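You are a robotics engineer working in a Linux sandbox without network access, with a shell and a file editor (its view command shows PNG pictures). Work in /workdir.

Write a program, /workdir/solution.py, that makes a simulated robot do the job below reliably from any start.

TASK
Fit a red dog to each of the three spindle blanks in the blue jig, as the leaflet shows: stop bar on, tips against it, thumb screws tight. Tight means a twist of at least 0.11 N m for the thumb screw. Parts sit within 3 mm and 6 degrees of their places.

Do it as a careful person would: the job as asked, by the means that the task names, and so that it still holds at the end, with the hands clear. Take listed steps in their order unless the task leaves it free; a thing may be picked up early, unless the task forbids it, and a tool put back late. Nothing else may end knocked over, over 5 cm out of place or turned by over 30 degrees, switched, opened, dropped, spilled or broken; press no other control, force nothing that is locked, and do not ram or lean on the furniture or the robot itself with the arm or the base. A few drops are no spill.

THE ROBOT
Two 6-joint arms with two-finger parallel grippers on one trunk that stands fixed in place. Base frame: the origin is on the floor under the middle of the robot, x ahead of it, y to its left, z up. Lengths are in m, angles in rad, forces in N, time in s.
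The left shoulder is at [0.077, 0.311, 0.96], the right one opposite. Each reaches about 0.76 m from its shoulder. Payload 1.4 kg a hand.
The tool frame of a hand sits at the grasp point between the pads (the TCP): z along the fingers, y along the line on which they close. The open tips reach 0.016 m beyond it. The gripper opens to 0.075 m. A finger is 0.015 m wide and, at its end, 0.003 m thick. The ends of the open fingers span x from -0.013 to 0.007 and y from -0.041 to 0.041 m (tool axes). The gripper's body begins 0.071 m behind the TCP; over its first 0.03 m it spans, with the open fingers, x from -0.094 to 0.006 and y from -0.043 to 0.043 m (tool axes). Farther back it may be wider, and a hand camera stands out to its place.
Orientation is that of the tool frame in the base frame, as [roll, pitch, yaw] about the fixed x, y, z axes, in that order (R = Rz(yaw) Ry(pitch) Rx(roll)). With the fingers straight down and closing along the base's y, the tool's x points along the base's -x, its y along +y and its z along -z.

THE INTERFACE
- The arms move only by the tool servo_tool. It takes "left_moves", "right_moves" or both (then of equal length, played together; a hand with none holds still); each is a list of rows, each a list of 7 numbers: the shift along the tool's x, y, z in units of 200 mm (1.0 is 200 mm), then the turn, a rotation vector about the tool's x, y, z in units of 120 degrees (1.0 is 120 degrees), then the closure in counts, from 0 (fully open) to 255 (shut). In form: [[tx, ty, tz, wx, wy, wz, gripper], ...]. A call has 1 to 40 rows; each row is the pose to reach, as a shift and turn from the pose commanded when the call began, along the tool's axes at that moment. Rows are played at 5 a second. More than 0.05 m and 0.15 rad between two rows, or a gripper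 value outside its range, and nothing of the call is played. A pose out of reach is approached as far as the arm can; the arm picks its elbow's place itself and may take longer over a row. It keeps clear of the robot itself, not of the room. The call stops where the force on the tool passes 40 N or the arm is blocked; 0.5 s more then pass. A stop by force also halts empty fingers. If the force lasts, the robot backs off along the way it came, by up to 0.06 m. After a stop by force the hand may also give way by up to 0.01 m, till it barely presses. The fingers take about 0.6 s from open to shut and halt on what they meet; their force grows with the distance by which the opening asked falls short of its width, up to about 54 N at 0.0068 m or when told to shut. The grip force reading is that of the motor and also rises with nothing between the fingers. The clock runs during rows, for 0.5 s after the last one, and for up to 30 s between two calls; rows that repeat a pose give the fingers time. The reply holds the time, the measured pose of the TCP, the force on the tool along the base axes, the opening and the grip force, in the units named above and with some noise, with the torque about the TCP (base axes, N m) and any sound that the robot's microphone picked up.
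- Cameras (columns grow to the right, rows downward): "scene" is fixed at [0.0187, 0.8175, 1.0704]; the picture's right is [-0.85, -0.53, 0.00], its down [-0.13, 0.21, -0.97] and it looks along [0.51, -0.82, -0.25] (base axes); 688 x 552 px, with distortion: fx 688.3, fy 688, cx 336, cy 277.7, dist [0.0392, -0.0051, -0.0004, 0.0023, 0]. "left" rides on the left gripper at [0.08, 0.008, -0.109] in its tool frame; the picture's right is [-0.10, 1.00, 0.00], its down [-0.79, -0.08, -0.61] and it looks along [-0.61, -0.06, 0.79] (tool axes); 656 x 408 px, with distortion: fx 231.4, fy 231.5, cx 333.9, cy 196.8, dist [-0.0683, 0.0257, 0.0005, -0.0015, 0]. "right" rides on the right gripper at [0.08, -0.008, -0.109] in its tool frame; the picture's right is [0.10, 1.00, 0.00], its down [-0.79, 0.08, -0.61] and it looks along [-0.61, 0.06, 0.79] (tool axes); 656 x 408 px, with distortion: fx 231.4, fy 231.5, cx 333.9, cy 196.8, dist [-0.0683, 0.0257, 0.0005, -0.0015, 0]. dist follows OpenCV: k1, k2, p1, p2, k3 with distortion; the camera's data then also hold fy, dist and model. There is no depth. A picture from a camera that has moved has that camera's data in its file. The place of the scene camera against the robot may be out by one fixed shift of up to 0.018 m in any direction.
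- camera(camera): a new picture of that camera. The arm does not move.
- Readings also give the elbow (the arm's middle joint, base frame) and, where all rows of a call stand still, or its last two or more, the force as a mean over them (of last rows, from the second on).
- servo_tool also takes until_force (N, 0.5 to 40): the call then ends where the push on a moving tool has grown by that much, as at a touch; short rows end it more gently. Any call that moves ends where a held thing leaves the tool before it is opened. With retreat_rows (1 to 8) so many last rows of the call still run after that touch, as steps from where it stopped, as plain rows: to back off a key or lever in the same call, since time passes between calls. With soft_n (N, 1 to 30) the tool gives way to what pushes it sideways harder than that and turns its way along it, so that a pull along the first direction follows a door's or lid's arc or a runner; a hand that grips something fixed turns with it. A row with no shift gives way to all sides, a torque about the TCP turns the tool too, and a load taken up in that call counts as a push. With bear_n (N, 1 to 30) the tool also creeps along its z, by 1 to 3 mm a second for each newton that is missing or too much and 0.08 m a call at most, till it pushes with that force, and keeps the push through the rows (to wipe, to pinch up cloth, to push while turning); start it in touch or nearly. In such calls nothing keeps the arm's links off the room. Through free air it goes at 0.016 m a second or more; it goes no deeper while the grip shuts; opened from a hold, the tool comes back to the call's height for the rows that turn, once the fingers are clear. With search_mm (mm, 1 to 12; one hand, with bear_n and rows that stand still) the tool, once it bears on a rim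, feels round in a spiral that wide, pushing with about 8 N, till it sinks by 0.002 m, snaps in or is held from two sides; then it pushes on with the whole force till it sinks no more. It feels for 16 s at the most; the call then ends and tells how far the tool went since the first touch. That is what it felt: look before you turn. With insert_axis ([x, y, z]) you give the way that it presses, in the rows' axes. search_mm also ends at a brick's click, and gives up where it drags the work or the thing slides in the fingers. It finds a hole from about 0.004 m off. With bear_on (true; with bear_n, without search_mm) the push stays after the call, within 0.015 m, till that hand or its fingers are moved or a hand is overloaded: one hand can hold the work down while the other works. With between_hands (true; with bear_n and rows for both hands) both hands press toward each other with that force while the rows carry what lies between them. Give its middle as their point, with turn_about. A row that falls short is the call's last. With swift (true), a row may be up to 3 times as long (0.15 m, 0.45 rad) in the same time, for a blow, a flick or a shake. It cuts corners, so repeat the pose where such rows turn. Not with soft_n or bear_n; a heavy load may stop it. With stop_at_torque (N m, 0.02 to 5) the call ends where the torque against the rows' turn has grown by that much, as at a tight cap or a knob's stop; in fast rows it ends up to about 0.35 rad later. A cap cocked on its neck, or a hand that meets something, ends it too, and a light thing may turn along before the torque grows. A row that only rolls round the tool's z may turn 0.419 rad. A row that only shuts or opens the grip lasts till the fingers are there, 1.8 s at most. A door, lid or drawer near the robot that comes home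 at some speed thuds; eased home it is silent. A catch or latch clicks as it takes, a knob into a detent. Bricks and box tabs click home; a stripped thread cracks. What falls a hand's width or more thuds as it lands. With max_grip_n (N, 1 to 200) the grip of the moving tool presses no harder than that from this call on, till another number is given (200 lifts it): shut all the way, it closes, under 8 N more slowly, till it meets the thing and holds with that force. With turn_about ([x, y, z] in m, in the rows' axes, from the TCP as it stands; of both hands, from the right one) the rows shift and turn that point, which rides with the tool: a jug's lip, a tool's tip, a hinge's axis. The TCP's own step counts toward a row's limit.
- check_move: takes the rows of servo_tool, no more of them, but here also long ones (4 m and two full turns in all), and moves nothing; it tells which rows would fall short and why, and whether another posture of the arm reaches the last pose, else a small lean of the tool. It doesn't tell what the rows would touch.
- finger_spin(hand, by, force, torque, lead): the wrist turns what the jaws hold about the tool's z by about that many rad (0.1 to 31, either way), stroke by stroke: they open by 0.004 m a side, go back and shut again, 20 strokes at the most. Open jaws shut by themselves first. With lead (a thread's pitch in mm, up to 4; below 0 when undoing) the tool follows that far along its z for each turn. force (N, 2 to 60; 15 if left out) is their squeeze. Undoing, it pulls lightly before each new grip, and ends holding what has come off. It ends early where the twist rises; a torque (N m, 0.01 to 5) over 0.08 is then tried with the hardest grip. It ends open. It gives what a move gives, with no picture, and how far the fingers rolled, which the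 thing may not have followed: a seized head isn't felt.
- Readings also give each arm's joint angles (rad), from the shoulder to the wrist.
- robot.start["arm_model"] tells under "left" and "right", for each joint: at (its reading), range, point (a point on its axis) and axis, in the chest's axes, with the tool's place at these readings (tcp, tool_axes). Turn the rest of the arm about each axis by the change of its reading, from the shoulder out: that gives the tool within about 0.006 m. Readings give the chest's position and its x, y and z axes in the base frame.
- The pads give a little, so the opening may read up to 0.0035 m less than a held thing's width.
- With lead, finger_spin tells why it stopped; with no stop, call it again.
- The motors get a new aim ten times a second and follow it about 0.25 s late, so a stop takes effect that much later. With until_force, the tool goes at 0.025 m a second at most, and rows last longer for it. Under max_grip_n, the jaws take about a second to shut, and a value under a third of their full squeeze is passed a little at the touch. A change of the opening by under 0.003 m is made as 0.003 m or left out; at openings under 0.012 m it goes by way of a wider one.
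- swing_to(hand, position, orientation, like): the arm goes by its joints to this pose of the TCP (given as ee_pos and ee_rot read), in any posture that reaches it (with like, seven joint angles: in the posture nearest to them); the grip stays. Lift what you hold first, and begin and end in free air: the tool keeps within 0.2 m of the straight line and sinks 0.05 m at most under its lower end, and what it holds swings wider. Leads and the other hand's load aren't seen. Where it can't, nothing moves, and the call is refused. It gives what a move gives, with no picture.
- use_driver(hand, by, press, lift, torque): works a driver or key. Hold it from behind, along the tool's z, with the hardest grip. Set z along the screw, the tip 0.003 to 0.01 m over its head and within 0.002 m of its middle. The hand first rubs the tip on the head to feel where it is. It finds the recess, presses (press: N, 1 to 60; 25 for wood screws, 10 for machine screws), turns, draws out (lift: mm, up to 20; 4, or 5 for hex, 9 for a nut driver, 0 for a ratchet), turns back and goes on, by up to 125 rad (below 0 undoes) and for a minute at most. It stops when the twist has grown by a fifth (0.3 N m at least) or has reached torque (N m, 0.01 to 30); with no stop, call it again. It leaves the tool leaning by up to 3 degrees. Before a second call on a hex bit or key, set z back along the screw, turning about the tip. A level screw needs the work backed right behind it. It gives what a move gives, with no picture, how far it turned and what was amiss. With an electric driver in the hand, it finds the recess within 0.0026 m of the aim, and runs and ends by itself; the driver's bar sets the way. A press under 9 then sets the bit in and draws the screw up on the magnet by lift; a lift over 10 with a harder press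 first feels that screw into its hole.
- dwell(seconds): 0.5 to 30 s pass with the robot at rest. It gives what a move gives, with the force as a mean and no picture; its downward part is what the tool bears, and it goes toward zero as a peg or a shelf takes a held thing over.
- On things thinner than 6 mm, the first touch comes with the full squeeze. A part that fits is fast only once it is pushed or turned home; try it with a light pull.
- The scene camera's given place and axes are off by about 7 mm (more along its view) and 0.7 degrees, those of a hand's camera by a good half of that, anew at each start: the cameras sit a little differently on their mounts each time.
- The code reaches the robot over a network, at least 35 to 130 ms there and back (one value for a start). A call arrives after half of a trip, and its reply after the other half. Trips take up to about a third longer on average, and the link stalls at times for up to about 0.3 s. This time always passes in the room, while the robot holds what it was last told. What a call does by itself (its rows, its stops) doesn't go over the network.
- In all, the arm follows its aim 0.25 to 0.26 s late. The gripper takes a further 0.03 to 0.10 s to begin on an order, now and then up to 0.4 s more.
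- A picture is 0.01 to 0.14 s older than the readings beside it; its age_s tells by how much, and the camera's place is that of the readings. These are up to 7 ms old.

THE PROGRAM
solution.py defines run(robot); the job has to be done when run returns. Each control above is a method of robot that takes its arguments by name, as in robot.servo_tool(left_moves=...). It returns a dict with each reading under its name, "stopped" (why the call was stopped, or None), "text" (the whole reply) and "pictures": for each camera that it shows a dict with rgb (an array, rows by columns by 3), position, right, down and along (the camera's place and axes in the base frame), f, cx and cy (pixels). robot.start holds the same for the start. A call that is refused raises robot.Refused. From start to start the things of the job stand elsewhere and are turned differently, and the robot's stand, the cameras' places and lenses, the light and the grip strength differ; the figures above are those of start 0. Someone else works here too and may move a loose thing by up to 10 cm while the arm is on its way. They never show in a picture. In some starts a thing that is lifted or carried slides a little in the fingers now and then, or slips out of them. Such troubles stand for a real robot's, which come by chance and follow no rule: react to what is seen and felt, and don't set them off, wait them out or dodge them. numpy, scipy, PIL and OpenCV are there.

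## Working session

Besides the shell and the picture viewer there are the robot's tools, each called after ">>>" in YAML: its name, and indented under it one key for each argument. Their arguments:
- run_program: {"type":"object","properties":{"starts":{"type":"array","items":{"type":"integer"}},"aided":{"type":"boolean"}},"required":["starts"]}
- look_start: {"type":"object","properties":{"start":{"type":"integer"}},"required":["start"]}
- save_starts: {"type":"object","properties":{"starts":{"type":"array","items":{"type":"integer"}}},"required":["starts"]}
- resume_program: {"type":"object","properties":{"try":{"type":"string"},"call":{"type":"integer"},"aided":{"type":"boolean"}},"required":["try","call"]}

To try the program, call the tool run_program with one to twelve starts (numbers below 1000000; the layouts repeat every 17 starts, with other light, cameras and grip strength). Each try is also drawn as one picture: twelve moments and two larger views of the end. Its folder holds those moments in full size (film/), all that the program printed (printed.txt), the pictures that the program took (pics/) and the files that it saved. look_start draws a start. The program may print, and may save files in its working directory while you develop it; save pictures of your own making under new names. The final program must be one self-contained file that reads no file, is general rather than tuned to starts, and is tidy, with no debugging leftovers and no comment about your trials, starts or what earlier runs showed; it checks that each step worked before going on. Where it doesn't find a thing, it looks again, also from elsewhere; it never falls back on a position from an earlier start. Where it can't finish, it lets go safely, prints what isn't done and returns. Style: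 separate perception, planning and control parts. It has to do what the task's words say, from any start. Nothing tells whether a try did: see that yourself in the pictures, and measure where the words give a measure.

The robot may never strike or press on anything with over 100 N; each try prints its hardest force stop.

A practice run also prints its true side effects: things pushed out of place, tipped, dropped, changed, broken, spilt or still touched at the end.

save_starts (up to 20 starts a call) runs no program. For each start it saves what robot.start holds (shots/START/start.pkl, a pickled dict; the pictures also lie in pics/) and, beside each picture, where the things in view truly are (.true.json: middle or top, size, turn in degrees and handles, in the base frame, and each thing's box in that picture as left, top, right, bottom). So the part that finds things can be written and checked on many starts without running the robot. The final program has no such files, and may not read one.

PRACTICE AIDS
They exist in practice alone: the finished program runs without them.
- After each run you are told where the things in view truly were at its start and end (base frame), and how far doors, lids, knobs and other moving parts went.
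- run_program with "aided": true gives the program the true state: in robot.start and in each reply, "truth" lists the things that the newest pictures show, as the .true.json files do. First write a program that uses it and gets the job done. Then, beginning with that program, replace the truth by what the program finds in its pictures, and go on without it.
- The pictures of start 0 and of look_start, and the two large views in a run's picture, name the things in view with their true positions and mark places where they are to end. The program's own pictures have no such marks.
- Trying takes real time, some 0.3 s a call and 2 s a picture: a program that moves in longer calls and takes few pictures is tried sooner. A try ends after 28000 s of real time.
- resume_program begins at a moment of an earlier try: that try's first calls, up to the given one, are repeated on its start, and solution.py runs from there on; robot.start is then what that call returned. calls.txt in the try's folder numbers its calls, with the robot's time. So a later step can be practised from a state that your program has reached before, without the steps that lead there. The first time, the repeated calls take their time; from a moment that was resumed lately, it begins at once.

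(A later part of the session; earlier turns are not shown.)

```bash
cd /workdir; ls -R runs/003_start0 | head -50; cat runs/003_start0/calls.txt | cut -c1-200; head -60 runs/003_start0/printed.txt | cut -c1-300
```

```text
runs/003_start0:
calls.txt
film
film.png
log.pkl
pics
printed.txt
solution.py

runs/003_start0/film:
00_0s.png
01_0s.png
02_0s.png
03_6s.png
04_6s.png
05_6s.png
06_6s.png
07_6s.png
08_6s.png
09_6s.png
10_6s.png
11_6s.png

runs/003_start0/pics:
000_left.json
000_left.png
000_right.json
000_right.png
000_scene.json
000_scene.png
008_left.json
008_left.png
010_left.json
010_left.png
013_left.json
013_left.png
1 0.8 s servo_tool
2 0.8 s check_move
3 2.8 s swing_to
4 2.8 s camera
5 4.1 s swing_to
6 4.1 s camera
7 5.5 s swing_to
8 5.6 s camera
/workdir/runs/003_start0 True 3.13.15 (main, Aug  5 2026, 12:25:43) [GCC 15.3.0] 2
['Refused', 'start']
servo_tool {'left_moves': 1} real 1.3 pics []
clock: 0.8
left_ee_pos: [0.2639, 0.4654, 1.0087]
left_ee_rot: [3.128, -0.002, -3.141]
left_force: [0.1, -0.9, -1.0]
left_mean force: [0.17, 0.15, -0.02]
left_moment: [-0.03, 0.0, -0.01]
left_finger_gap: 0.075
left_grip_force: 0.0
left_joint angles: [-0.581, 0.098, 0.0, 1.609, 1.428, 1.583, -0.581]
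left_elbow: [0.0979, 0.325, 1.2228]
right_ee_pos: [0.264, -0.4647, 0.9875]
right_ee_rot: [-3.129, 0.0, 3.14]
right_force: [-0.1, -0.5, -0.5]
right_mean force: [-0.47, 0.0, 0.11]
right_moment: [0.0, 0.02, 0.02]
right_finger_gap: 0.075
right_grip_force: 0.1
right_joint angles: [-0.581, 0.091, 0.0, 1.702, 1.344, 1.581, -0.579]
right_elbow: [0.0969, -0.324, 1.223]
left joints allow a turn about the tool's z of: [1.396, -2.793]
chest position: [-0.0001, 0.0, 0.9599]
chest axes: [[1.0, 0.0, 0.0], [0.0, 1.0, 0.0], [0.0, 0.0, 1.0]]
check_move {'left_moves': 1} real 0.2 pics []
every row is in reach
refused it found no way there; nothing moved
refused it found no way there; nothing moved
refused it found no way there; nothing moved
refused it found no way there; nothing moved
swing_to {'hand': 'left', 'position': [0.5, 0.04568183748108945, 0.8813358202072717], 'orientation': [-3.1415926535897927, 0.17453292519943298, 1.570796326794897]} real 3.8 pics []
[0.5    0.0457 0.8813] [-3.142  0.175  1.571]
clock: 2.8
left_ee_pos: [0.5279, 0.0261, 0.8932]
left_ee_rot: [3.007, 0.255, 1.545]
left_force: [-1.5, 1.3, 0.4]
left_moment: [-0.12, -0.23, 0.03]
left_finger_gap: 0.075
left_grip_force: 0.1
left_joint angles: [0.552, 1.187, 0.0, 0.314, 1.393, 1.422, -1.009]
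left_elbow: [0.2852, 0.1609, 1.0591]
right_ee_pos: [0.2641, -0.4645, 0.9875]
right_ee_rot: [-3.129, 0.0, 3.14]
right_force: [-0.2, -0.2, 0.0]
right_moment: [0.0, 0.0, 0.0]
right_finger_gap: 0.075
right_grip_force: 0.1
right_joint angles: [-0.579, 0.091, 0.0, 1.702, 1.344, 1.581, -0.579]
right_elbow: [0.0969, -0.324, 1.223]
chest position: [-0.0001, 0.0, 0.9599]
chest axes: [[1.0, -0.0002, 0.0], [0.0002, 1.0, 0.0], [0.0, 0.0, 1.0]]
camera {'camera': 'left'} real 1.5 pics ['left']
swing_to {'hand': 'left', 'position': [0.47434543456482514, 0.25, 0.8875769467591625], 'orientation': [3.141592653589793, 0.0, 3.141592653589793]} real 2.1 pics []
[0.4743 0.25   0.8876] [3.142 0.    3.142]
clock: 4.1
left_ee_pos: [0.474, 0.2511, 0.8834]
left_ee_rot: [-3.141, -0.023, 3.14]
left_force: [2.4, -0.5, 0.7]
left_moment: [-0.04, 0.04, 0.0]
```

```bash
cd /workdir; python3 -c "
from PIL import Image
W=Image.new('RGB',(656*3,408*3*2))
W=Image.new('RGB',(1312,816*2))
for i,n in enumerate(['008','010']):
    W.paste(Image.open(f'runs/003_start0/pics/{n}_left.png').resize((1312,816),Image.LANCZOS),(0,816*i))
W.save('pics/a.png')
"; python3 - <<'E'
import pickle, numpy as np
np.set_printoptions(precision=4,suppress=True,linewidth=150)
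d=pickle.load(open('/workdir/shots/0/start.pkl','rb'))
from scipy.spatial.transform import Rotation as Rot
for side in ['left','right']:
    m=d['arm_model'][side]
    at=np.array(m['at']);P=np.array(m['point']);A=np.array(m['axis'])
    # bring to a canonical configuration
    q=np.array([0,0,0,np.pi/2,np.pi/2,np.pi/2,0])
    T=np.eye(4); out=[]
    for i in [0,1,3,4,5,6]:
        print(side,i,(T@np.r_[P[i],1])[:3],T[:3,:3]@A[i])
        a=A[i]/np.linalg.norm(A[i]); R=Rot.from_rotvec(a*(q[i]-at[i])).as_matrix()
        M=np.eye(4);M[:3,:3]=R;M[:3,3]=P[i]-R@P[i];T=T@M
    print((T@np.r_[m['tcp'],1])[:3]); print(T[:3,:3]@np.array(m['tool_axes']).T)
E
```

```text
left 0 [ 0.06    0.3    -0.0409] [ 0.  0. -1.]
left 1 [0.08 0.3  0.  ] [-0.  1.  0.]
left 3 [0.08   0.2999 0.2639] [-0.  1.  0.]
left 4 [0.325  0.2999 0.324 ] [-0.  1. -0.]
left 5 [0.3645 0.3    0.25  ] [ 1.     -0.0001  0.0001]
left 6 [0.325  0.3    0.2147] [-0.0001 -0.0001  1.    ]
[0.2811 0.3001 0.0837]
[[-1.      0.      0.0001]
 [ 0.      1.      0.0001]
 [-0.0001  0.0001 -1.    ]]
right 0 [ 0.06   -0.3    -0.0409] [0. 0. 1.]
right 1 [ 0.08 -0.3   0.  ] [-0.0001  1.      0.    ]
right 3 [ 0.08  -0.3    0.264] [-0.0001  1.     -0.    ]
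right 4 [ 0.325 -0.3    0.324] [-0.0001  1.     -0.    ]
right 5 [ 0.3645 -0.3     0.2499] [-0.9999 -0.0001 -0.    ]
right 6 [ 0.325  -0.3     0.2147] [-0.     -0.0001 -1.    ]
[ 0.281  -0.3     0.0837]
[[-1.     -0.     -0.    ]
 [-0.      1.     -0.0001]
 [-0.     -0.0001 -1.    ]]
```

View /workdir/pics/a.png

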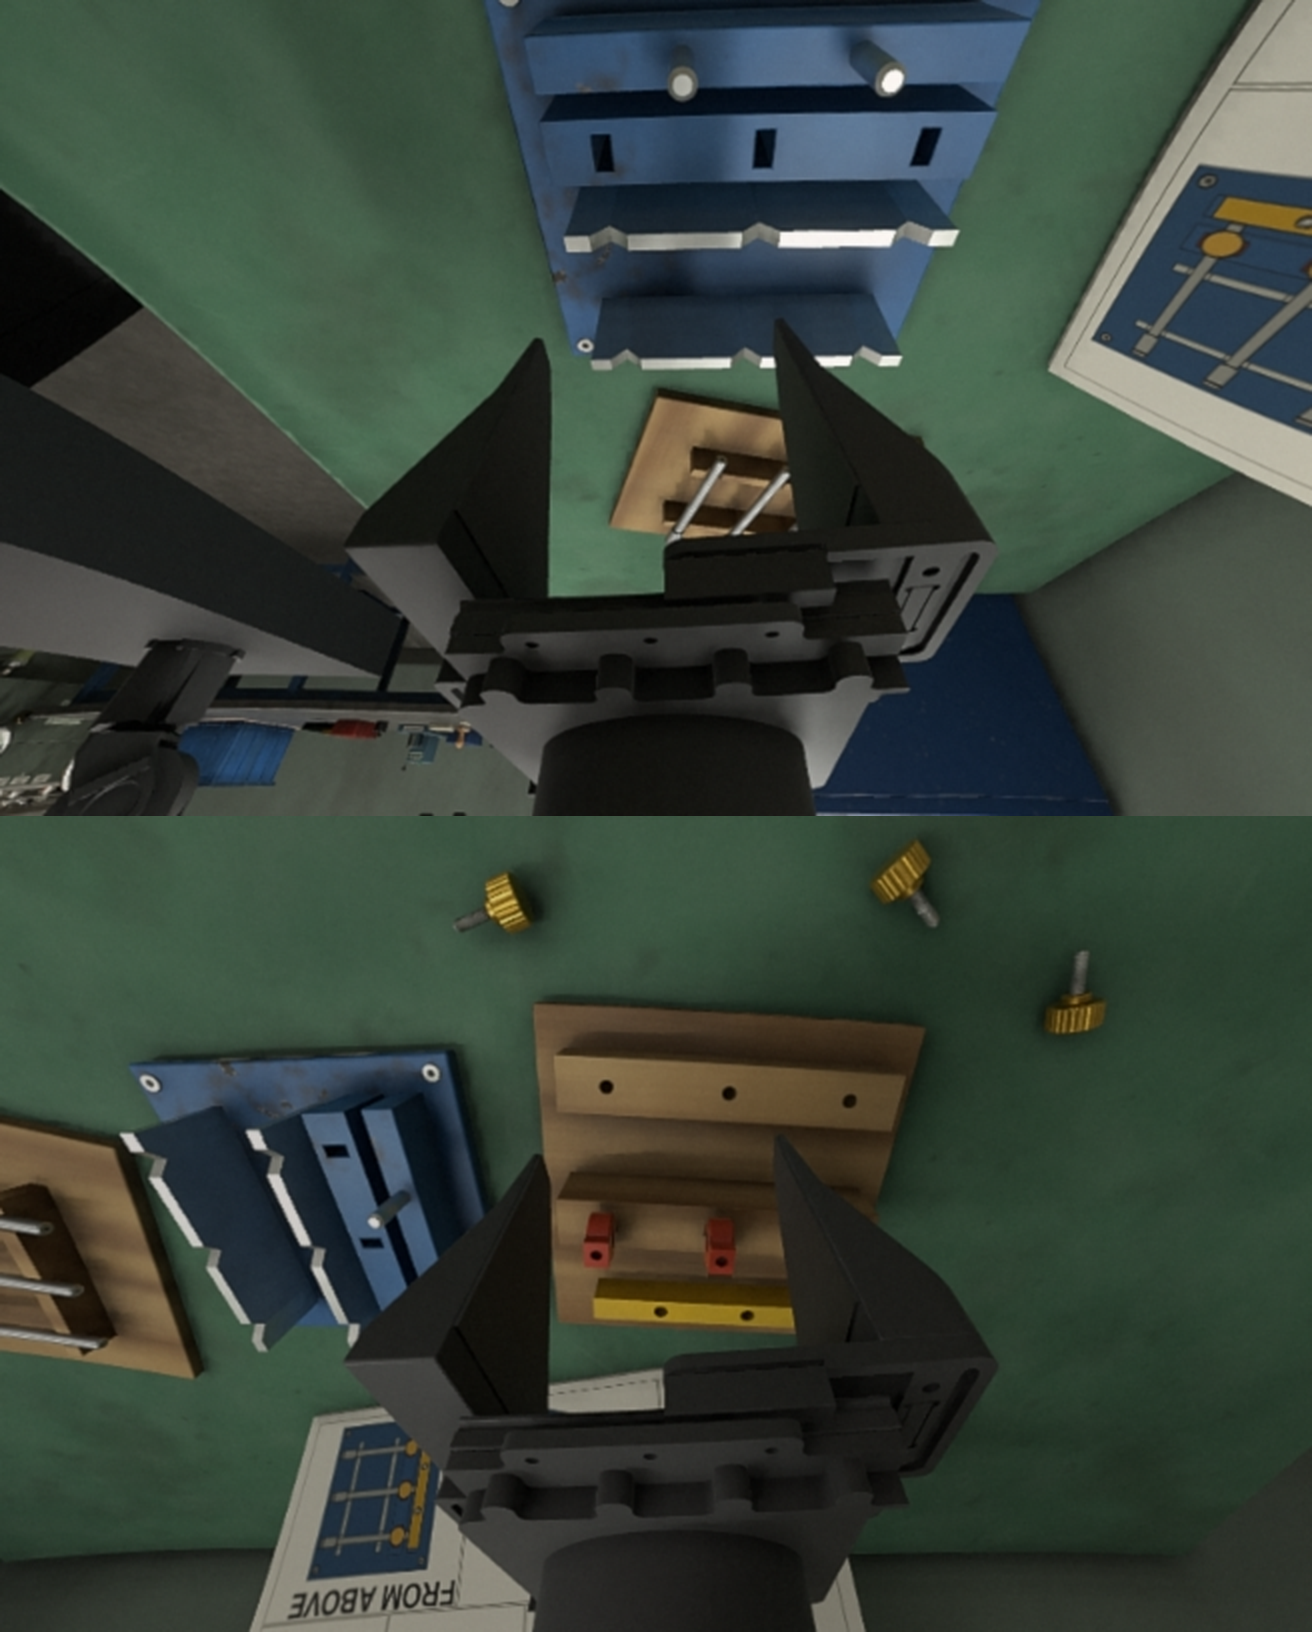

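```bash
cd /workdir; cat > dev/kin.py <<'E'
import numpy as np
from scipy.spatial.transform import Rotation as Rot
R0=np.diag([-1.,1,-1])
def rx(a): c,s=np.cos(a),np.sin(a); return np.array([[1,0,0],[0,c,-s],[0,s,c]])
def ry(a): c,s=np.cos(a),np.sin(a); return np.array([[c,0,s],[0,1,0],[-s,0,c]])
def rz(a): c,s=np.cos(a),np.sin(a); return np.array([[c,-s,0],[s,c,0],[0,0,1]])
def pose(R,p):
    T=np.eye(4);T[:3,:3]=R;T[:3,3]=p;return T
LO=np.array([-2.58309,-1.53589,0.03491,-1.53589,0.03491,-2.05949]);HI=np.array([3.01942,2.05949,3.05433,1.53589,3.10669,2.05949])
L1=0.264;L2=np.hypot(0.245,0.06);BEND=np.arctan2(0.245,0.06)
def fk(side,q):
    s=1 if side=='left' else -1
    A=rz(-s*q[0]); p=np.array([0.06,0.3*s,0.96])+A@[0.02,0,0]
    A=A@ry(q[1]); p=p+A@[0,0,L1]
    A=A@ry(q[2]-np.pi/2); p=p+A@[0.245,0,0.06]
    A=A@ry(q[3]-np.pi/2); p=p+A@[0,0,-0.074]
    A=A@rx(s*(q[4]-np.pi/2))@rz(s*q[5]); p=p+A@[-0.044,0,-0.1663]
    return pose(A@R0,p)
def ik(side,T):
    s=1 if side=='left' else -1
    A=T[:3,:3]@R0
    W=T[:3,3]-A@[-0.044,0,-0.1663]-[0.06,0.3*s,0.96]
    az=np.arctan2(W[1],W[0])
    B=rz(-az)@A
    a=np.arcsin(np.clip(-B[1,2],-1,1)); phi=np.arctan2(B[0,2],B[2,2]); b=np.arctan2(B[1,0],B[1,1])
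    r=np.hypot(W[0],W[1])-0.02+0.074*np.sin(phi); z=W[2]+0.074*np.cos(phi)
    d=np.hypot(r,z)
    c=(d*d-L1*L1-L2*L2)/(2*L1*L2)
    if abs(c)>1: return None
    e=np.arccos(c)
    q1=np.arctan2(r,z)-np.arctan2(L2*np.sin(e),L1+L2*np.cos(e))
    q2=e-BEND+np.pi/2
    q3=phi-q1-(q2-np.pi/2)+np.pi/2
    return np.array([-s*az,q1,q2,q3,s*a+np.pi/2,s*b])
def margin(side,T):
    q=ik(side,T)
    if q is None: return -1
    lo=LO.copy(); lo[2]=np.pi/2-BEND
    return min((q-lo).min(),(HI-q).min())
def read_pose(r,side):
    return pose(Rot.from_euler('xyz',r[side+'_ee_rot']).as_matrix(),r[side+'_ee_pos'])
def read_q(r,side):
    return np.delete(np.array(r[side+'_joint angles']),2)
E
python3 - <<'E'
import sys; sys.path.insert(0,'/workdir/dev')
from kin import *
import pickle
np.set_printoptions(precision=4,suppress=True,linewidth=150)
L=pickle.load(open('/workdir/runs/003_start0/log.pkl','rb'))
for n,kw,r in L:
    if 'left_ee_pos' in r:
        for s in ['left','right'][:1+(n=='start')]:
            T=read_pose(r,s); q=read_q(r,s)
            print(n,s,fk(s,q)[:3,3]-T[:3,3], ik(s,T)-q, margin(s,T))
print(L[-1][2].keys(), L[-1][2]['text']); print(L[-1][2].get('truth'))
# vertical reach
for z in [0.76,0.80,0.83]:
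  for yaw in [0,45,90,110]:
    for tilt in [0,15,30,45]:
        best=0
        for r in np.arange(0.3,0.8,0.002):
            T=pose(ry(-np.radians(tilt))@rz(np.radians(yaw))@R0,[0.06+r,0.3,z])
            if margin('left',T)>0.02: best=r
        print('%.3f'%best,end=' ')
    print(' z',z,'yaw',yaw)
E
```

```text
start left [ 0.0005 -0.0001 -0.    ] [-0.0011 -0.0007  0.0009  0.0007  0.0003 -0.0006] 0.10723237839395905
start right [-0.0005  0.0001 -0.0003] [ 0.0009 -0.0003 -0.0011 -0.0009  0.0003  0.0005] 0.19283726836744175
servo_tool left [ 0.0003  0.     -0.    ] [-0.0005 -0.0003  0.0004  0.0007  0.0003  0.    ] 0.10717985645954342
swing_to left [0.0001 0.     0.0003] [-0.0001  0.0036 -0.0062  0.0034 -0.0005  0.0001] 0.06767684031576415
swing_to left [-0.0001 -0.0003 -0.0001] [-0.0006 -0.0016  0.0022 -0.0022  0.0008  0.0008] 0.24610961418698918
swing_to left [-0.     -0.0006  0.0002] [-0.0015  0.0009 -0.0008  0.0004 -0.0003  0.0007] 0.3314723661454273
dict_keys(['stopped', 'text', 'taken', 'truth', 'pictures']) taken
[{'name': 'stop bar', 'centre': [0.605, 0.275, 0.761], 'size': [0.016, 0.14, 0.022], 'yaw': -4.0, 'tilt': 0, 'foot_top_z': [0.75, 0.772]}, {'name': 'carrier dog', 'centre': [0.54, 0.34, 0.784], 'size': [0.012, 0.025, 0.061], 'yaw': -94.0, 'tilt': 0, 'foot_top_z': [0.753, 0.814]}, {'name': 'spindle blank', 'centre': [0.517, -0.192, 0.77], 'size': [0.012, 0.012, 0.14], 'yaw': 147.0, 'tilt': 90, 'foot_top_z': [0.764, 0.776]}, {'name': 'carrier dog', 'centre': [0.535, 0.28, 0.784], 'size': [0.012, 0.025, 0.061], 'yaw': -94.0, 'tilt': 0, 'foot_top_z': [0.753, 0.814]}, {'name': 'spindle blank', 'centre': [0.565, -0.206, 0.77], 'size': [0.012, 0.012, 0.14], 'yaw': 73.0, 'tilt': 90, 'foot_top_z': [0.764, 0.776]}, {'name': 'carrier dog', 'centre': [0.531, 0.221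, 0.784], 'size': [0.012, 0.025, 0.061], 'yaw': -94.0, 'tilt': 0, 'foot_top_z': [0.753, 0.814]}, {'name': 'spindle blank', 'centre': [0.613, -0.22, 0.77], 'size': [0.012, 0.012, 0.14], 'yaw': 0.0, 'tilt': 90, 'foot_top_z': [0.764, 0.776]}, {'name': 'thumb screw', 'centre': [0.421, 0.458, 0.751], 'size': [0.022, 0.022, 0.035], 'yaw': 104.0, 'tilt': 90, 'foot_top_z': [0.737, 0.765]}, {'name': 'thumb screw', 'centre': [0.38, 0.369, 0.751], 'size': [0.022, 0.022, 0.035], 'yaw': -44.0, 'tilt': 90, 'foot_top_z': [0.737, 0.765]}, {'name': 'thumb screw', 'centre': [0.383, 0.175, 0.751], 'size': [0.022, 0.022, 0.035], 'yaw': -163.0, 'tilt': 90, 'foot_top_z': [0.738, 0.764]}, {'name': 'dog board', 'centre': [0.535, 0.28, 0.763], 'size': [0.2, 0.21, 0.046], 'yaw': -94.0, 'tilt': 0, 'foot_top_z': [0.74, 0.786]}, {'name': 'dog fitting leaflet', 'centre': [0.8, 0.161, 0.873], 'size': [0.42, 0.193, 0.265], 'yaw': -79.0, 'tilt': 0, 'foot_top_z': [0.74, 1.005]}]
0.490 0.554 0.616 0.674  z 0.76 yaw 0
0.502 0.564 0.626 0.682  z 0.76 yaw 45
0.532 0.594 0.654 0.702  z 0.76 yaw 90
0.548 0.610 0.666 0.712  z 0.76 yaw 110
0.484 0.548 0.612 0.672  z 0.8 yaw 0
0.496 0.560 0.624 0.682  z 0.8 yaw 45
0.528 0.590 0.652 0.704  z 0.8 yaw 90
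0.542 0.606 0.666 0.714  z 0.8 yaw 110
0.480 0.542 0.608 0.670  z 0.83 yaw 0
0.492 0.554 0.618 0.678  z 0.83 yaw 45
0.522 0.586 0.648 0.702  z 0.83 yaw 90
0.536 0.600 0.662 0.714  z 0.83 yaw 110
```

```bash
cd /workdir; cat > dev/cam.py <<'E'
import numpy as np, cv2
class Cam:
    def __init__(s,p):
        s.rgb=p['rgb']; s.K=np.array([[p['f'],0,p['cx']],[0,p.get('fy',p['f']),p['cy']],[0,0,1.]]); s.D=np.array(p['dist'],float)
        R=np.array([p['right'],p['down'],p['along']],float).T
        U,_,V=np.linalg.svd(R); s.T=np.eye(4); s.T[:3,:3]=U@V; s.T[:3,3]=p['position']
    def pix(s,Pc):
        Pc=np.asarray(Pc,float)
        x=Pc[...,0]/Pc[...,2]; y=Pc[...,1]/Pc[...,2]; r2=x*x+y*y; k1,k2,p1,p2,k3=s.D
        g=1+r2*(k1+r2*(k2+r2*k3))
        return np.stack([s.K[0,0]*(x*g+2*p1*x*y+p2*(r2+2*x*x))+s.K[0,2], s.K[1,1]*(y*g+p1*(r2+2*y*y)+2*p2*x*y)+s.K[1,2]],-1)
    def proj(s,P,T=None):
        T=s.T if T is None else T
        return s.pix((np.asarray(P,float)-T[:3,3])@T[:3,:3])
    def rays(s,uv):
        n=cv2.undistortPointsIter(np.asarray(uv,float).reshape(-1,1,2),s.K,s.D,None,None,(3,30,1e-9)).reshape(-1,2)
        return np.c_[n,np.ones(len(n))]
    def onz(s,uv,z,T=None):
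        T=s.T if T is None else T
        d=s.rays(uv)@T[:3,:3].T
        return T[:3,3]+d*((z-T[2,3])/d[:,2])[:,None]
E
python3 - <<'E'
import sys; sys.path.insert(0,'/workdir/dev')
from cam import *
import pickle
for s in range(17):
    d=pickle.load(open(f'/workdir/shots/{s}/start.pkl','rb')); c=Cam(d['pictures']['scene'])
    h=cv2.cvtColor(c.rgb,cv2.COLOR_RGB2HSV)
    m=(h[...,0]>98)&(h[...,0]<118)&(h[...,1]>110)&(h[...,2]>30)
    v,u=np.nonzero(m); P=c.onz(np.c_[u,v],0.76)
    k=(P[:,0]>0.3)&(P[:,0]<0.7)&(abs(P[:,1])<0.25)
    P=P[k]; print(s,len(P),((np.percentile(P,2,axis=0)+np.percentile(P,98,axis=0))/2).round(3), (np.percentile(P,98,axis=0)-np.percentile(P,2,axis=0)).round(3))
E
```

```text
0 3385 [0.562 0.044 0.76 ] [0.235 0.167 0.   ]
1 2330 [0.546 0.024 0.76 ] [0.189 0.278 0.   ]
2 3384 [ 0.516 -0.066  0.76 ] [0.218 0.161 0.   ]
3 3423 [ 0.514 -0.012  0.76 ] [0.176 0.253 0.   ]
4 4900 [ 0.511 -0.107  0.76 ] [0.181 0.218 0.   ]
5 2847 [0.555 0.12  0.76 ] [0.188 0.178 0.   ]
6 957 [0.532 0.015 0.76 ] [0.178 0.262 0.   ]
7 3664 [0.547 0.019 0.76 ] [0.224 0.176 0.   ]
8 6474 [ 0.525 -0.07   0.76 ] [0.19  0.218 0.   ]
9 2048 [0.526 0.083 0.76 ] [0.211 0.162 0.   ]
10 6974 [ 0.524 -0.029  0.76 ] [0.187 0.237 0.   ]
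11 2166 [0.534 0.124 0.76 ] [0.163 0.135 0.   ]
12 4841 [ 0.538 -0.013  0.76 ] [0.186 0.234 0.   ]
13 5597 [ 0.56  -0.033  0.76 ] [0.253 0.331 0.   ]
14 1727 [ 0.55  -0.068  0.76 ] [0.289 0.28  0.   ]
15 2632 [ 0.541 -0.037  0.76 ] [0.181 0.145 0.   ]
16 2817 [0.553 0.022 0.76 ] [0.187 0.262 0.   ]
```

```bash
cd /workdir; cat > dev/explore.py <<'E'
import os, pickle, time, sys
import numpy as np
from kin import *
LOG=[]
def call(robot,name,**kw):
    r=getattr(robot,name)(**kw)
    LOG.append((name,kw,r))
    return r
def save(): pickle.dump(LOG,open('log.pkl','wb'))
def swing(robot,side,T):
    return call(robot,'swing_to',hand=side,position=T[:3,3].tolist(),orientation=Rot.from_matrix(T[:3,:3]).as_euler('xyz').tolist())
BODY=np.array([[x,y,z] for x in(-0.013,0.007) for y in(-.041,.041) for z in (0.016,)]+[[x,y,z] for x in(-0.094,0.006) for y in(-.06,.06) for z in (-0.06,-0.1)]+[[0.1,0,-0.1],[-0.13,0,-0.2]])
def views(side,target,n,rng,dist=(0.14,0.24),zmin=0.85,xmax=0.68,up=(5,25),tiltmax=60):
    out=[]
    for i in range(20000):
        yaw=rng.uniform(-np.pi,np.pi); tilt=np.radians(rng.uniform(0,tiltmax)); az=rng.uniform(-np.pi,np.pi)
        R=rz(az)@ry(tilt)@rz(-az)@rz(yaw)@R0
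        a=np.radians(37.6-rng.uniform(*up)); d=R@np.array([-np.sin(a),rng.uniform(-.3,.3),np.cos(a)]); d/=np.linalg.norm(d)
        cam=np.array(target)-d*rng.uniform(*dist)
        T=pose(R,cam-R@[0.08,0,-0.109])
        B=BODY@R.T+T[:3,3]
        if margin(side,T)>0.15 and B[:,2].min()>zmin and B[:,0].max()<xmax and -d[2]>0.5: out.append((T,d))
        if len(out)>300: break
    ch=[out[0]]
    while len(ch)<n:
        ch.append(max(out,key=lambda o:min(np.linalg.norm(o[1]-c[1])+0.15*np.linalg.norm(o[0][:3,:3]-c[0][:3,:3]) for c in ch)))
    Ts=[c[0] for c in ch]; seq=[Ts.pop(0)]
    while Ts:
        i=int(np.argmin([np.abs(ik(side,t)-ik(side,seq[-1])).max() for t in Ts])); seq.append(Ts.pop(i))
    return seq
def tour(robot,side,seq):
    for T in seq:
        try: r=swing(robot,side,T)
        except robot.Refused as e: print('refused',e); continue
        r=call(robot,'dwell',seconds=0.8)
        M=read_pose(r,side)
        print(side,(1000*(M[:3,3]-T[:3,3])).round(1),np.degrees(Rot.from_matrix(M[:3,:3]@T[:3,:3].T).as_rotvec()).round(1),r[side+'_force'],r['stopped'])
        call(robot,'camera',camera=side)
E
cat > solution.py <<'E'
import sys; sys.path.insert(0,'/workdir/dev')
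from explore import *
def run(robot):
    LOG.append(('start',{},robot.start))
    rng=np.random.default_rng(0)
    home={s:read_pose(robot.start,s) for s in ('left','right')}
    tour(robot,'left',views('left',(0.51,0.0,0.78),14,rng))
    tour(robot,'left',views('left',(0.465,0.249,0.78),12,rng))
    swing(robot,'left',home['left'])
    tour(robot,'right',views('right',(0.51,-0.02,0.78),10,rng))
    tour(robot,'right',views('right',(0.555,-0.241,0.77),8,rng,zmin=0.82))
    save()
E
```

```text
(no output)
```

>>> run_program:
  starts: [3]
  aided: true

```text
start 3: the program ran to its end; ended at 122 s after 133 calls; force stops 0; side effects: none; picture: runs/004_start3/film.png
truly, at the start (base frame, m): stop bar middle [0.566, 0.269, 0.761], turned 13.0 degrees; carrier dog middle [0.462, 0.308, 0.784], turned -87.0 degrees; spindle blank middle [0.507, -0.229, 0.77], turned 150.0 degrees; carrier dog middle [0.465, 0.249, 0.784], turned -87.0 degrees; spindle blank middle [0.555, -0.241, 0.77], turned 76.0 degrees; carrier dog middle [0.469, 0.189, 0.784], turned -87.0 degrees; spindle blank middle [0.604, -0.253, 0.77], turned 2.0 degrees; thumb screw middle [0.356, 0.444, 0.751], turned 87.0 degrees; thumb screw middle [0.421, 0.275, 0.758], turned 97.0 degrees; thumb screw middle [0.353, 0.122, 0.751], turned -100.0 degrees; dog board middle [0.465, 0.249, 0.763], turned -87.0 degrees
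truly, at the end (base frame, m): stop bar middle [0.566, 0.269, 0.761], turned 13.0 degrees; carrier dog middle [0.462, 0.308, 0.784], turned -87.0 degrees; spindle blank middle [0.507, -0.229, 0.77], turned 150.0 degrees; carrier dog middle [0.465, 0.249, 0.784], turned -87.0 degrees; spindle blank middle [0.555, -0.241, 0.77], turned 76.0 degrees; carrier dog middle [0.469, 0.189, 0.784], turned -87.0 degrees; spindle blank middle [0.604, -0.253, 0.77], turned 2.0 degrees; thumb screw middle [0.356, 0.444, 0.751], turned 87.0 degrees; thumb screw middle [0.421, 0.275, 0.758], turned 97.0 degrees; thumb screw middle [0.353, 0.122, 0.751], turned -100.0 degrees; blank board middle [0.555, -0.241, 0.755], turned -104.0 degrees; dog board middle [0.465, 0.249, 0.763], turned -87.0 degrees; dog fitting leaflet middle [0.829, 0.097, 0.873], turned -88.0 degrees
[ 1.2  3.5 -6. ] [0.7 0.2 0.3] [1.9, -1.3, 0.3] None
left [1.6 1.9 3.3] [ 0.5 -0.6  0.2] [0.6, -0.3, 0.4] None
left [ 0.4 -0.2 -4.4] [-0.3  0.6  0.2] [1.3, 0.9, -0.2] None
left [-1.1 -0.9 -6. ] [ 0.1  0.9 -0.1] [1.2, -1.5, -0.5] None
left [-0.3  2.7 -5.9] [0.4 0.5 0.3] [0.0, 0.3, -1.5] None
left [1.2 0.7 4. ] [ 0.  -0.8  0.4] [-0.9, 1.0, -0.4] None
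left [-0.5 -0.8  4.3] [-0.8 -0.1  0.3] [-3.5, 2.3, -0.7] None
left [ -1.6   1.8 -10.5] [0.9 0.9 0.5] [0.7, 0.6, 0.7] None
left [3.8 2.6 6.1] [ 0.1 -1.2  0.1] [-1.5, -0.1, 0.4] None
left [ -3.5   0.  -12.2] [0.8 1.3 0.2] [0.8, 0.7, -1.2] None
left [-0.   1.3  3.5] [-0.3  0.2 -0.1] [-1.6, 1.4, -0.6] None
left [ 3.3  1.4 -3.3] [ 0.3 -0.1  0.2] [1.9, -0.4, 0.1] None
left [-0.9 -1.3  2.3] [-0.7 -0.3  0. ] [-1.8, 0.6, 0.5] None
left [-0.1  0.  -3.9] [-0.   0.8 -0.2] [1.3, -1.0, -0.3] None
left [-0.2  0.5 -2.2] [ 0.5  0.5 -0.1] [1.3, 0.0, 0.9] None
left [-2.5 -0.5 -0.3] [0.3 0.3 0.1] [0.6, -1.2, 0.6] None
left [-1.  -0.6  0.4] [-0.4 -0.2 -0.1] [-1.3, 0.3, 0.3] None
left [-0.2 -0.1  3.7] [ 0.3 -0.5 -0.3] [-1.0, 0.4, -0.4] None
left [-0.3  0.9 -3.6] [-0.2  0.8  0.1] [0.9, -0.8, 0.4] None
left [-0.4  2.2  2.7] [ 0.6 -0.3 -0.1] [-2.1, -0.4, 0.4] None
left [ 0.6 -1.2  4.9] [-0.2 -0.8 -0.2] [-2.5, -0.1, -0.2] None
left [-0.5 -0.6 -4.5] [-0.   0.8 -0.2] [2.6, -0.1, 0.1] None
left [ 0.9 -2.2  4.4] [-1.  -0.7  0.2] [-0.1, -0.1, -0.5] None
right [-1.5  1.4  4.2] [0.5 0.2 0.4] [-1.5, -1.4, -0.9] None
right [ 0.5 -0.8 -5.2] [-0.7  0.4  0.1] [0.7, 1.2, -0.2] None
right [-2.   1.4  2.7] [0.1 0.1 0.5] [-0.2, 0.4, 0.0] None
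right [-2.1  2.8  4.4] [0.7 0.  0.7] [-1.4, -1.8, -0.7] None
right [ 1.1  0.2 -4.2] [-0.4  0.2  0.1] [1.3, 1.0, -0.1] None
right [ 0.7 -2.3  3.4] [-0.2 -0.9  0.1] [-1.9, -0.8, 0.0] None
right [-0.8 -0.8 -5.6] [-0.   1.  -0.2] [1.2, 0.0, 0.2] None
right [-0.6 -0.2  2.9] [ 0.5 -0.1 -0.3] [-1.0, -0.8, 0.8] None
right [-2.4  3.  -5.9] [-0.3  0.8  0.5] [1.2, 1.5, -0.7] None
right [ 1.3 -2.4  2.4] [-0.4 -0.6 -0.5] [-1.4, -0.3, 0.0] None
right [-0.8  2.7 -5.1] [0.1 0.8 0.5] [1.4, 0.5, -0.3] None
right [-0.1 -0.3 -3.9] [-0.7  0.6  0.1] [1.9, 0.6, -0.6] None
right [-1.8  0.1  2.3] [ 0.5 -0.1  0.1] [-1.5, -1.0, 0.1] None
right [ 1.  -3.   4.4] [-0.4 -0.4 -0.4] [-2.3, 0.2, -0.8] None
right [ 0.3  0.9 -6.3] [-0.2  0.9 -0.1] [2.0, 0.2, -0.5] None
right [-0.  -0.5  4.1] [ 0.4 -0.4 -0.4] [-2.5, 0.2, -0.9] None
right [-0.   2.7 -3.3] [0.1 0.5 0. ] [1.4, 0.7, 0.1] None
right [-0.7  1.6  2.7] [ 0.5 -0.1  0.1] [-1.3, -0.7, 1.1] None
```

```bash
cd /workdir; cat > dev/mont.py <<'E'
import sys,glob
from PIL import Image, ImageDraw
def montage(files,out,cols=3,scale=1.0,crop=None):
    ims=[]
    for f in files:
        im=Image.open(f).convert('RGB')
        if crop: im=im.crop(crop)
        im=im.resize((int(im.width*scale),int(im.height*scale)),Image.LANCZOS)
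        ImageDraw.Draw(im).text((3,3),f.split('/')[-1],fill=(255,255,0)); ims.append(im)
    w=max(i.width for i in ims);h=max(i.height for i in ims)
    W=Image.new('RGB',(w*cols,h*((len(ims)+cols-1)//cols)))
    for i,im in enumerate(ims): W.paste(im,((i%cols)*w,(i//cols)*h))
    W.save(out)
E
python3 -c "
import sys; sys.path.insert(0,'dev')
from mont import *
f=sorted(glob.glob('runs/004_start3/pics/*_left.png'))[1:]
montage(f[:12],'pics/a.png',3,1.0,(0,0,656,300))
"
```

```text
(no output)
```

View /workdir/pics/a.png

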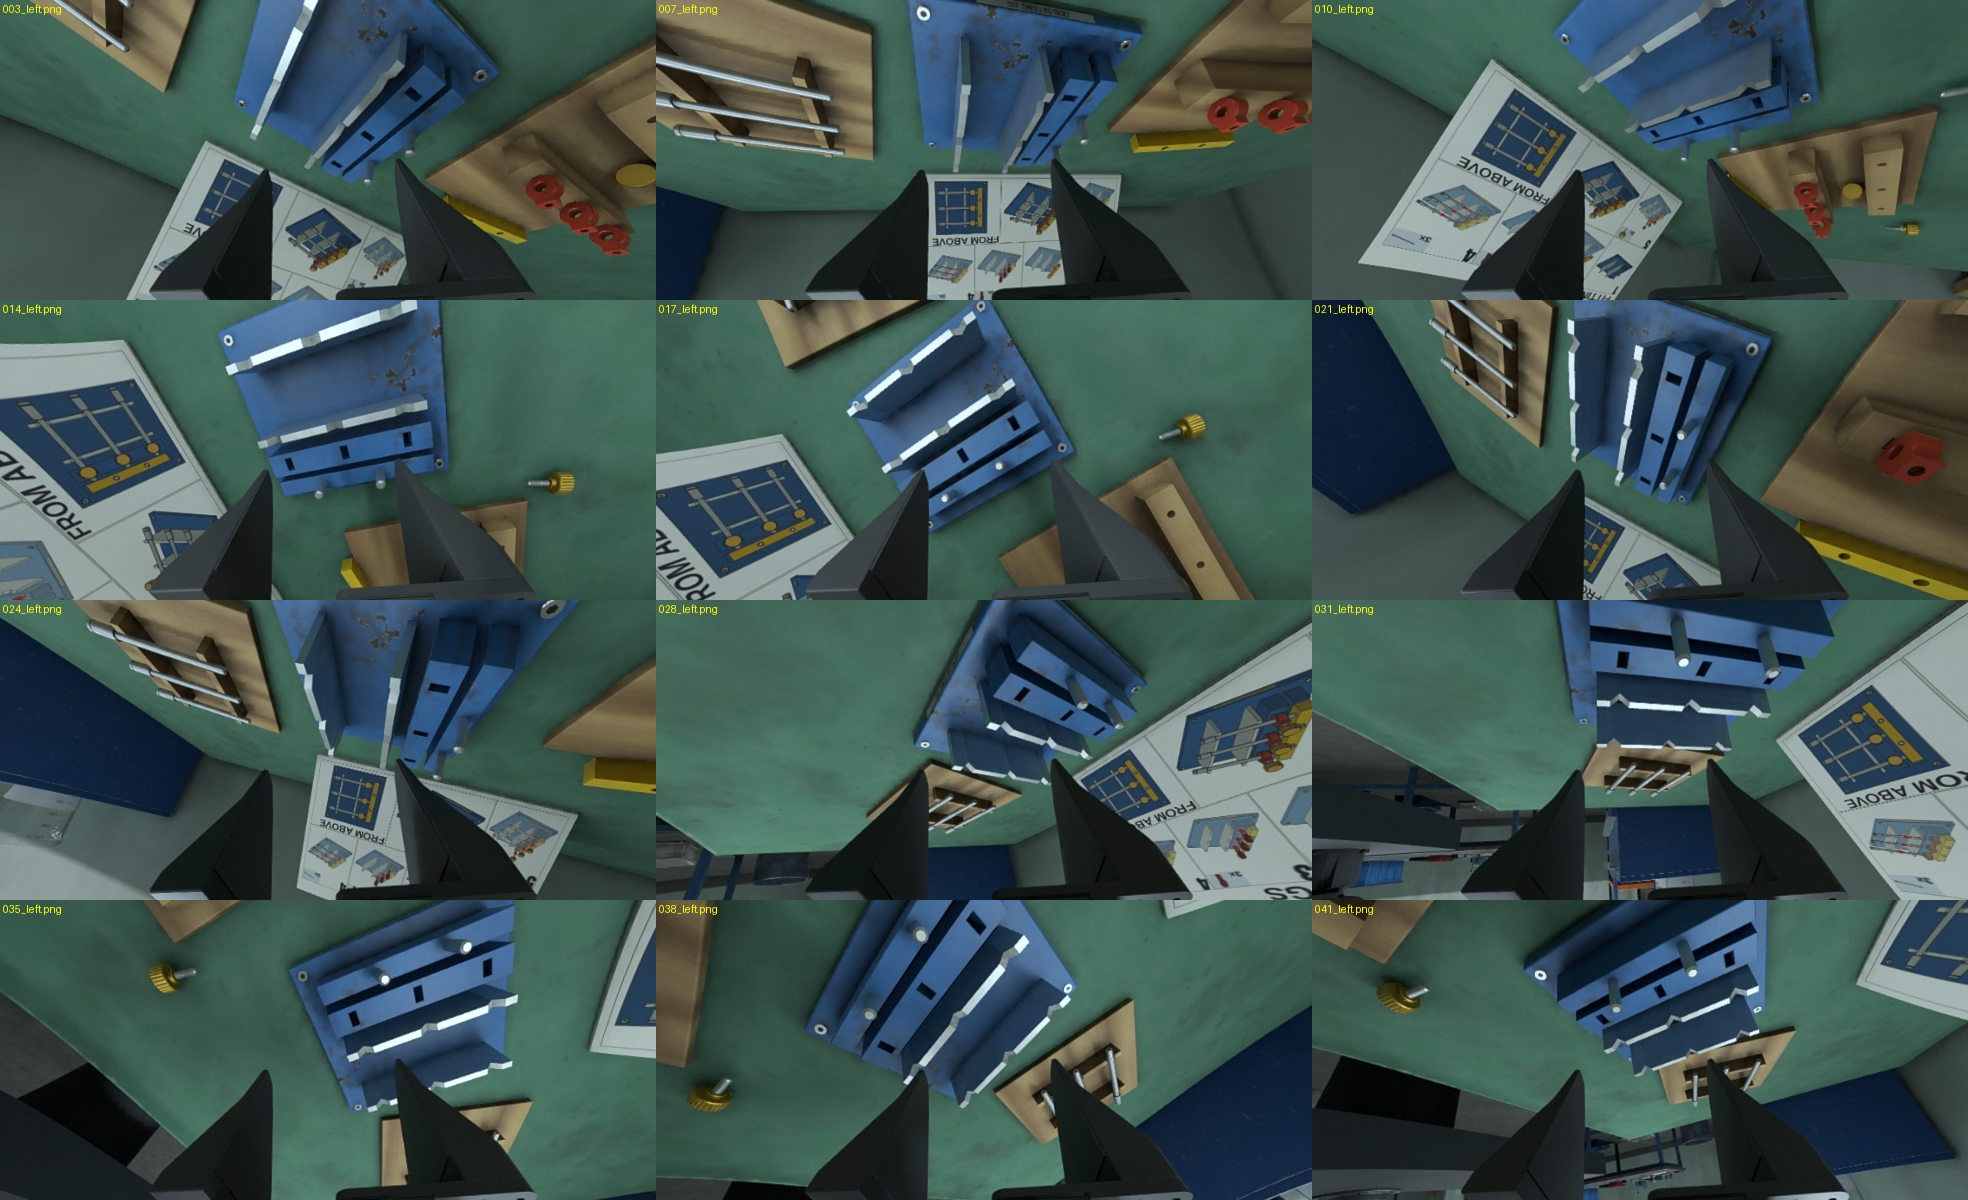

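```bash
cd /workdir; cat > dev/zoom.py <<'E'
import sys
from PIL import Image, ImageDraw
import numpy as np
def zoom(f,box,k,out=None,gamma=1.0,step=20):
    im=Image.open(f).convert('RGB') if isinstance(f,str) else Image.fromarray(f)
    im=im.crop(box).resize(((box[2]-box[0])*k,(box[3]-box[1])*k),Image.BICUBIC)
    if gamma!=1: im=Image.fromarray((255*(np.asarray(im)/255.)**gamma).astype('uint8'))
    d=ImageDraw.Draw(im)
    for x in range((box[0]//step+1)*step,box[2],step):
        X=(x-box[0]+.5)*k; d.line([X,0,X,8],fill=(255,255,0)); d.text((X+2,8),str(x),fill=(255,255,0))
        for y in range((box[1]//step+1)*step,box[3],step):
            Y=(y-box[1]+.5)*k; d.point([(X,Y),(X+1,Y),(X-1,Y),(X,Y+1),(X,Y-1)],fill=(255,255,0))
    for y in range((box[1]//step+1)*step,box[3],step):
        Y=(y-box[1]+.5)*k; d.line([0,Y,8,Y],fill=(255,255,0)); d.text((10,Y-5),str(y),fill=(255,255,0))
    if out: im.save(out)
    return im
def side(ims,out):
    W=Image.new('RGB',(sum(i.width for i in ims),max(i.height for i in ims)));x=0
    for i in ims: W.paste(i,(x,0));x+=i.width
    W.save(out)
E
python3 -c "
import sys; sys.path.insert(0,'dev')
from zoom import *
side([zoom('runs/004_start3/pics/035_left.png',(280,0,530,230),4,gamma=.8),zoom('runs/004_start3/pics/017_left.png',(180,0,430,240),4,gamma=.8)],'pics/a.png')
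"
```

```text
(no output)
```

View /workdir/pics/a.png

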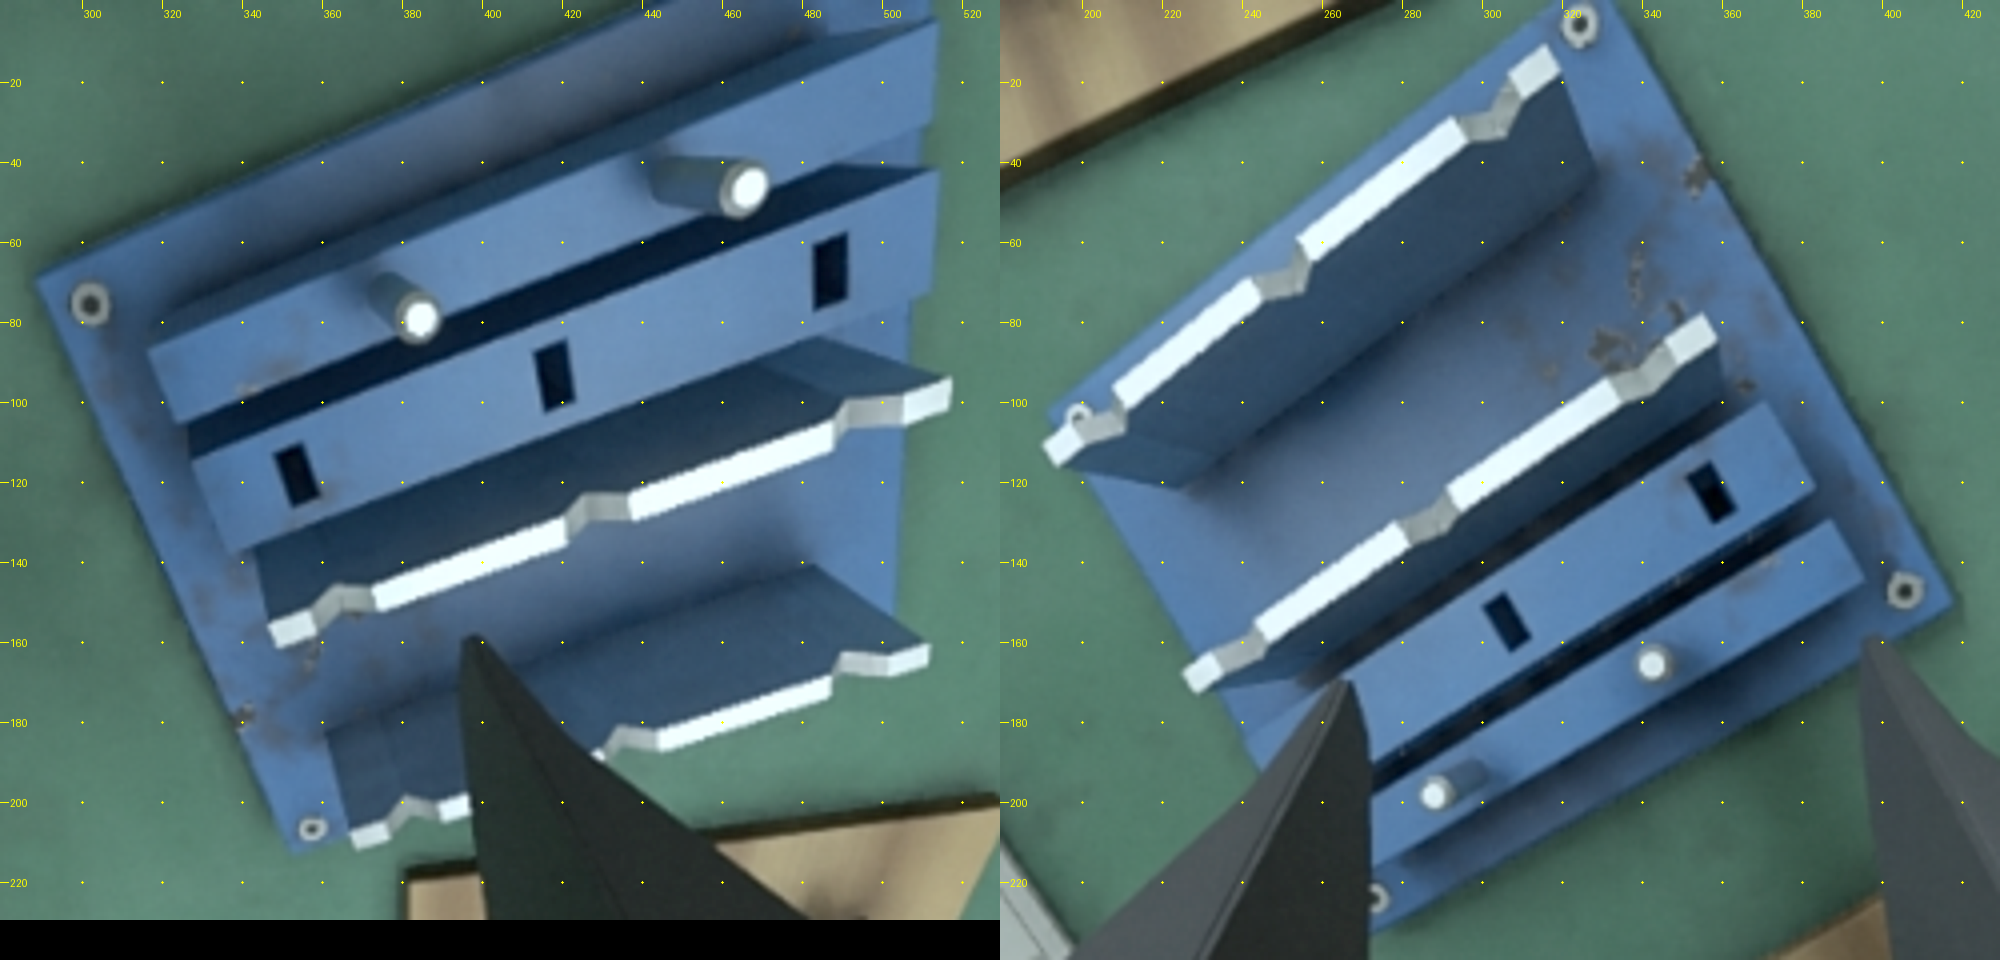

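```bash
cd /workdir; cat > dev/load.py <<'E'
import json, numpy as np, pickle, glob, os
from PIL import Image
from cam import Cam
def loadpic(f):
    p=json.load(open(f[:-4]+'.json')); p['rgb']=np.asarray(Image.open(f).convert('RGB')); return p
def loadcam(f): return Cam(loadpic(f))
E
python3 - <<'E'
import sys; sys.path.insert(0,'/workdir/dev')
from load import *; from kin import *
from scipy.optimize import least_squares
c1=loadcam('/workdir/runs/004_start3/pics/035_left.png');c2=loadcam('/workdir/runs/004_start3/pics/017_left.png')
P=dict(zs=45,zp=45,zpin=68,ypin=24,xpin=25,hl=70,yp0=16,yp1=32,ys0=-10,ys1=10,y10=-28,y11=-32,y20=-85,y21=-90,hp=65,zv=60,bx=85,by0=45,by1=-110,bo=8)
names=list(P)
def pts(p):
    g=dict(zip(names,p)); globals().update(g); zb=12
    a=[((-50,0,zs),(297,475)),((0,0,zs),(553,376)),((50,0,zs),(830,271)),((-xpin,ypin,zpin),(421,318)),((xpin,ypin,zpin),(749,188)),
     ((-hl,yp1,zp),(148,350)),((-hl,yp0,zp),(178,424)),((hl,yp1,zp),(936,18)),((hl,yp0,zp),(931,122)),
     ((-hl,ys1,zs),(190,460)),((-hl,ys0,zs),(230,553)),((hl,ys1,zs),(939,170)),((hl,ys0,zs),(930,292)),
     ((-hp,y10,zv),(268,625)),((-hp,y11,zv),(277,649)),((hp,y10,zv),(951,376)),((hp,y11,zv),(949,406)),
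     ((-hp,y20,zv),(348,830)),((-hp,y21,zv),(356,850)),((hp,y20,zv),(930,643)),((hp,y21,zv),(928,665)),
     ((-bx,by0,zb),(35,280)),((-bx,by1,zb),(292,855)),((-bx+bo,by0-bo,zb),(90,304)),((-bx+bo,by1+bo,zb),(312,828))]
    b=[((-50,0,zs),(1710,492)),((0,0,zs),(1506,622)),((-xpin,ypin,zpin),(1653,665)),((xpin,ypin,zpin),(1434,795)),
     ((-hl,yp0,zp),(1831,519)),((-hl,yp1,zp),(1865,580)),((-hl,ys0,zs),(1768,400)),((-hl,ys1,zs),(1816,486)),
     ((-hp,y11,zv),(1703,312)),((-hp,y10,zv),(1718,335)),((hp,y11,zv),(1183,672)),((hp,y10,zv),(1197,694)),
     ((-hp,y21,zv),(1546,43)),((-hp,y20,zv),(1561,69)),((hp,y21,zv),(1043,446)),((hp,y20,zv),(1057,467)),
     ((-bx,by0,zb),(1953,600)),((bx,by1,zb),(1046,410)),((-bx+bo,by0-bo,zb),(1905,590)),((-bx+bo,by1+bo,zb),(1579,24)),((bx-bo,by1+bo,zb),(1078,416)),((bx-bo,by0-bo,zb),(1375,898))]
    return a,b
J=pose(np.eye(3),[0.51,0.03,0.74])
def T_of(x,c):
    T=np.linalg.inv(J)@c.T; return pose(Rot.from_rotvec(x[:3]).as_matrix()@T[:3,:3],T[:3,3]+x[3:])
def res(x):
    a,b=pts(x[12:]); o=[]
    for l,c,xx,off in((a,c1,x[:6],280),(b,c2,x[6:12],180-250)):
        X=np.array([i[0] for i in l])/1000; U=np.array([i[1] for i in l])/4-.5+[off,0]
        o.append((c.proj(X,T_of(xx,c))-U).ravel())
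    return np.concatenate(o)
s=least_squares(res,np.r_[np.zeros(12),list(P.values())],x_scale='jac')
print(np.sqrt(np.mean(s.fun**2)),{n:round(v,1) for n,v in zip(names,s.x[12:].tolist())})
for xx,c in((s.x[:6],c1),(s.x[6:12],c2)):
    Jw=c.T@np.linalg.inv(T_of(xx,c)); print(Jw[:3,3].round(4),Rot.from_matrix(Jw[:3,:3]).as_euler('xyz',degrees=True).round(1))
E
```

```text
0.2673726696221467 {'zs': 44.7, 'zp': 41.7, 'zpin': 68.2, 'ypin': 23.8, 'xpin': 24.9, 'hl': 67.9, 'yp0': 16.6, 'yp1': 30.6, 'ys0': -9.8, 'ys1': 9.8, 'y10': -21.9, 'y11': -27.3, 'y20': -78.4, 'y21': -83.9, 'hp': 64.9, 'zv': 56.0, 'bx': 86.0, 'by0': 46.1, 'by1': -117.5, 'bo': 7.9}
[0.5329 0.052  0.7664] [-0.9  0.1  1.7]
[0.5343 0.0346 0.7738] [-0.8  0.4  1.5]
```

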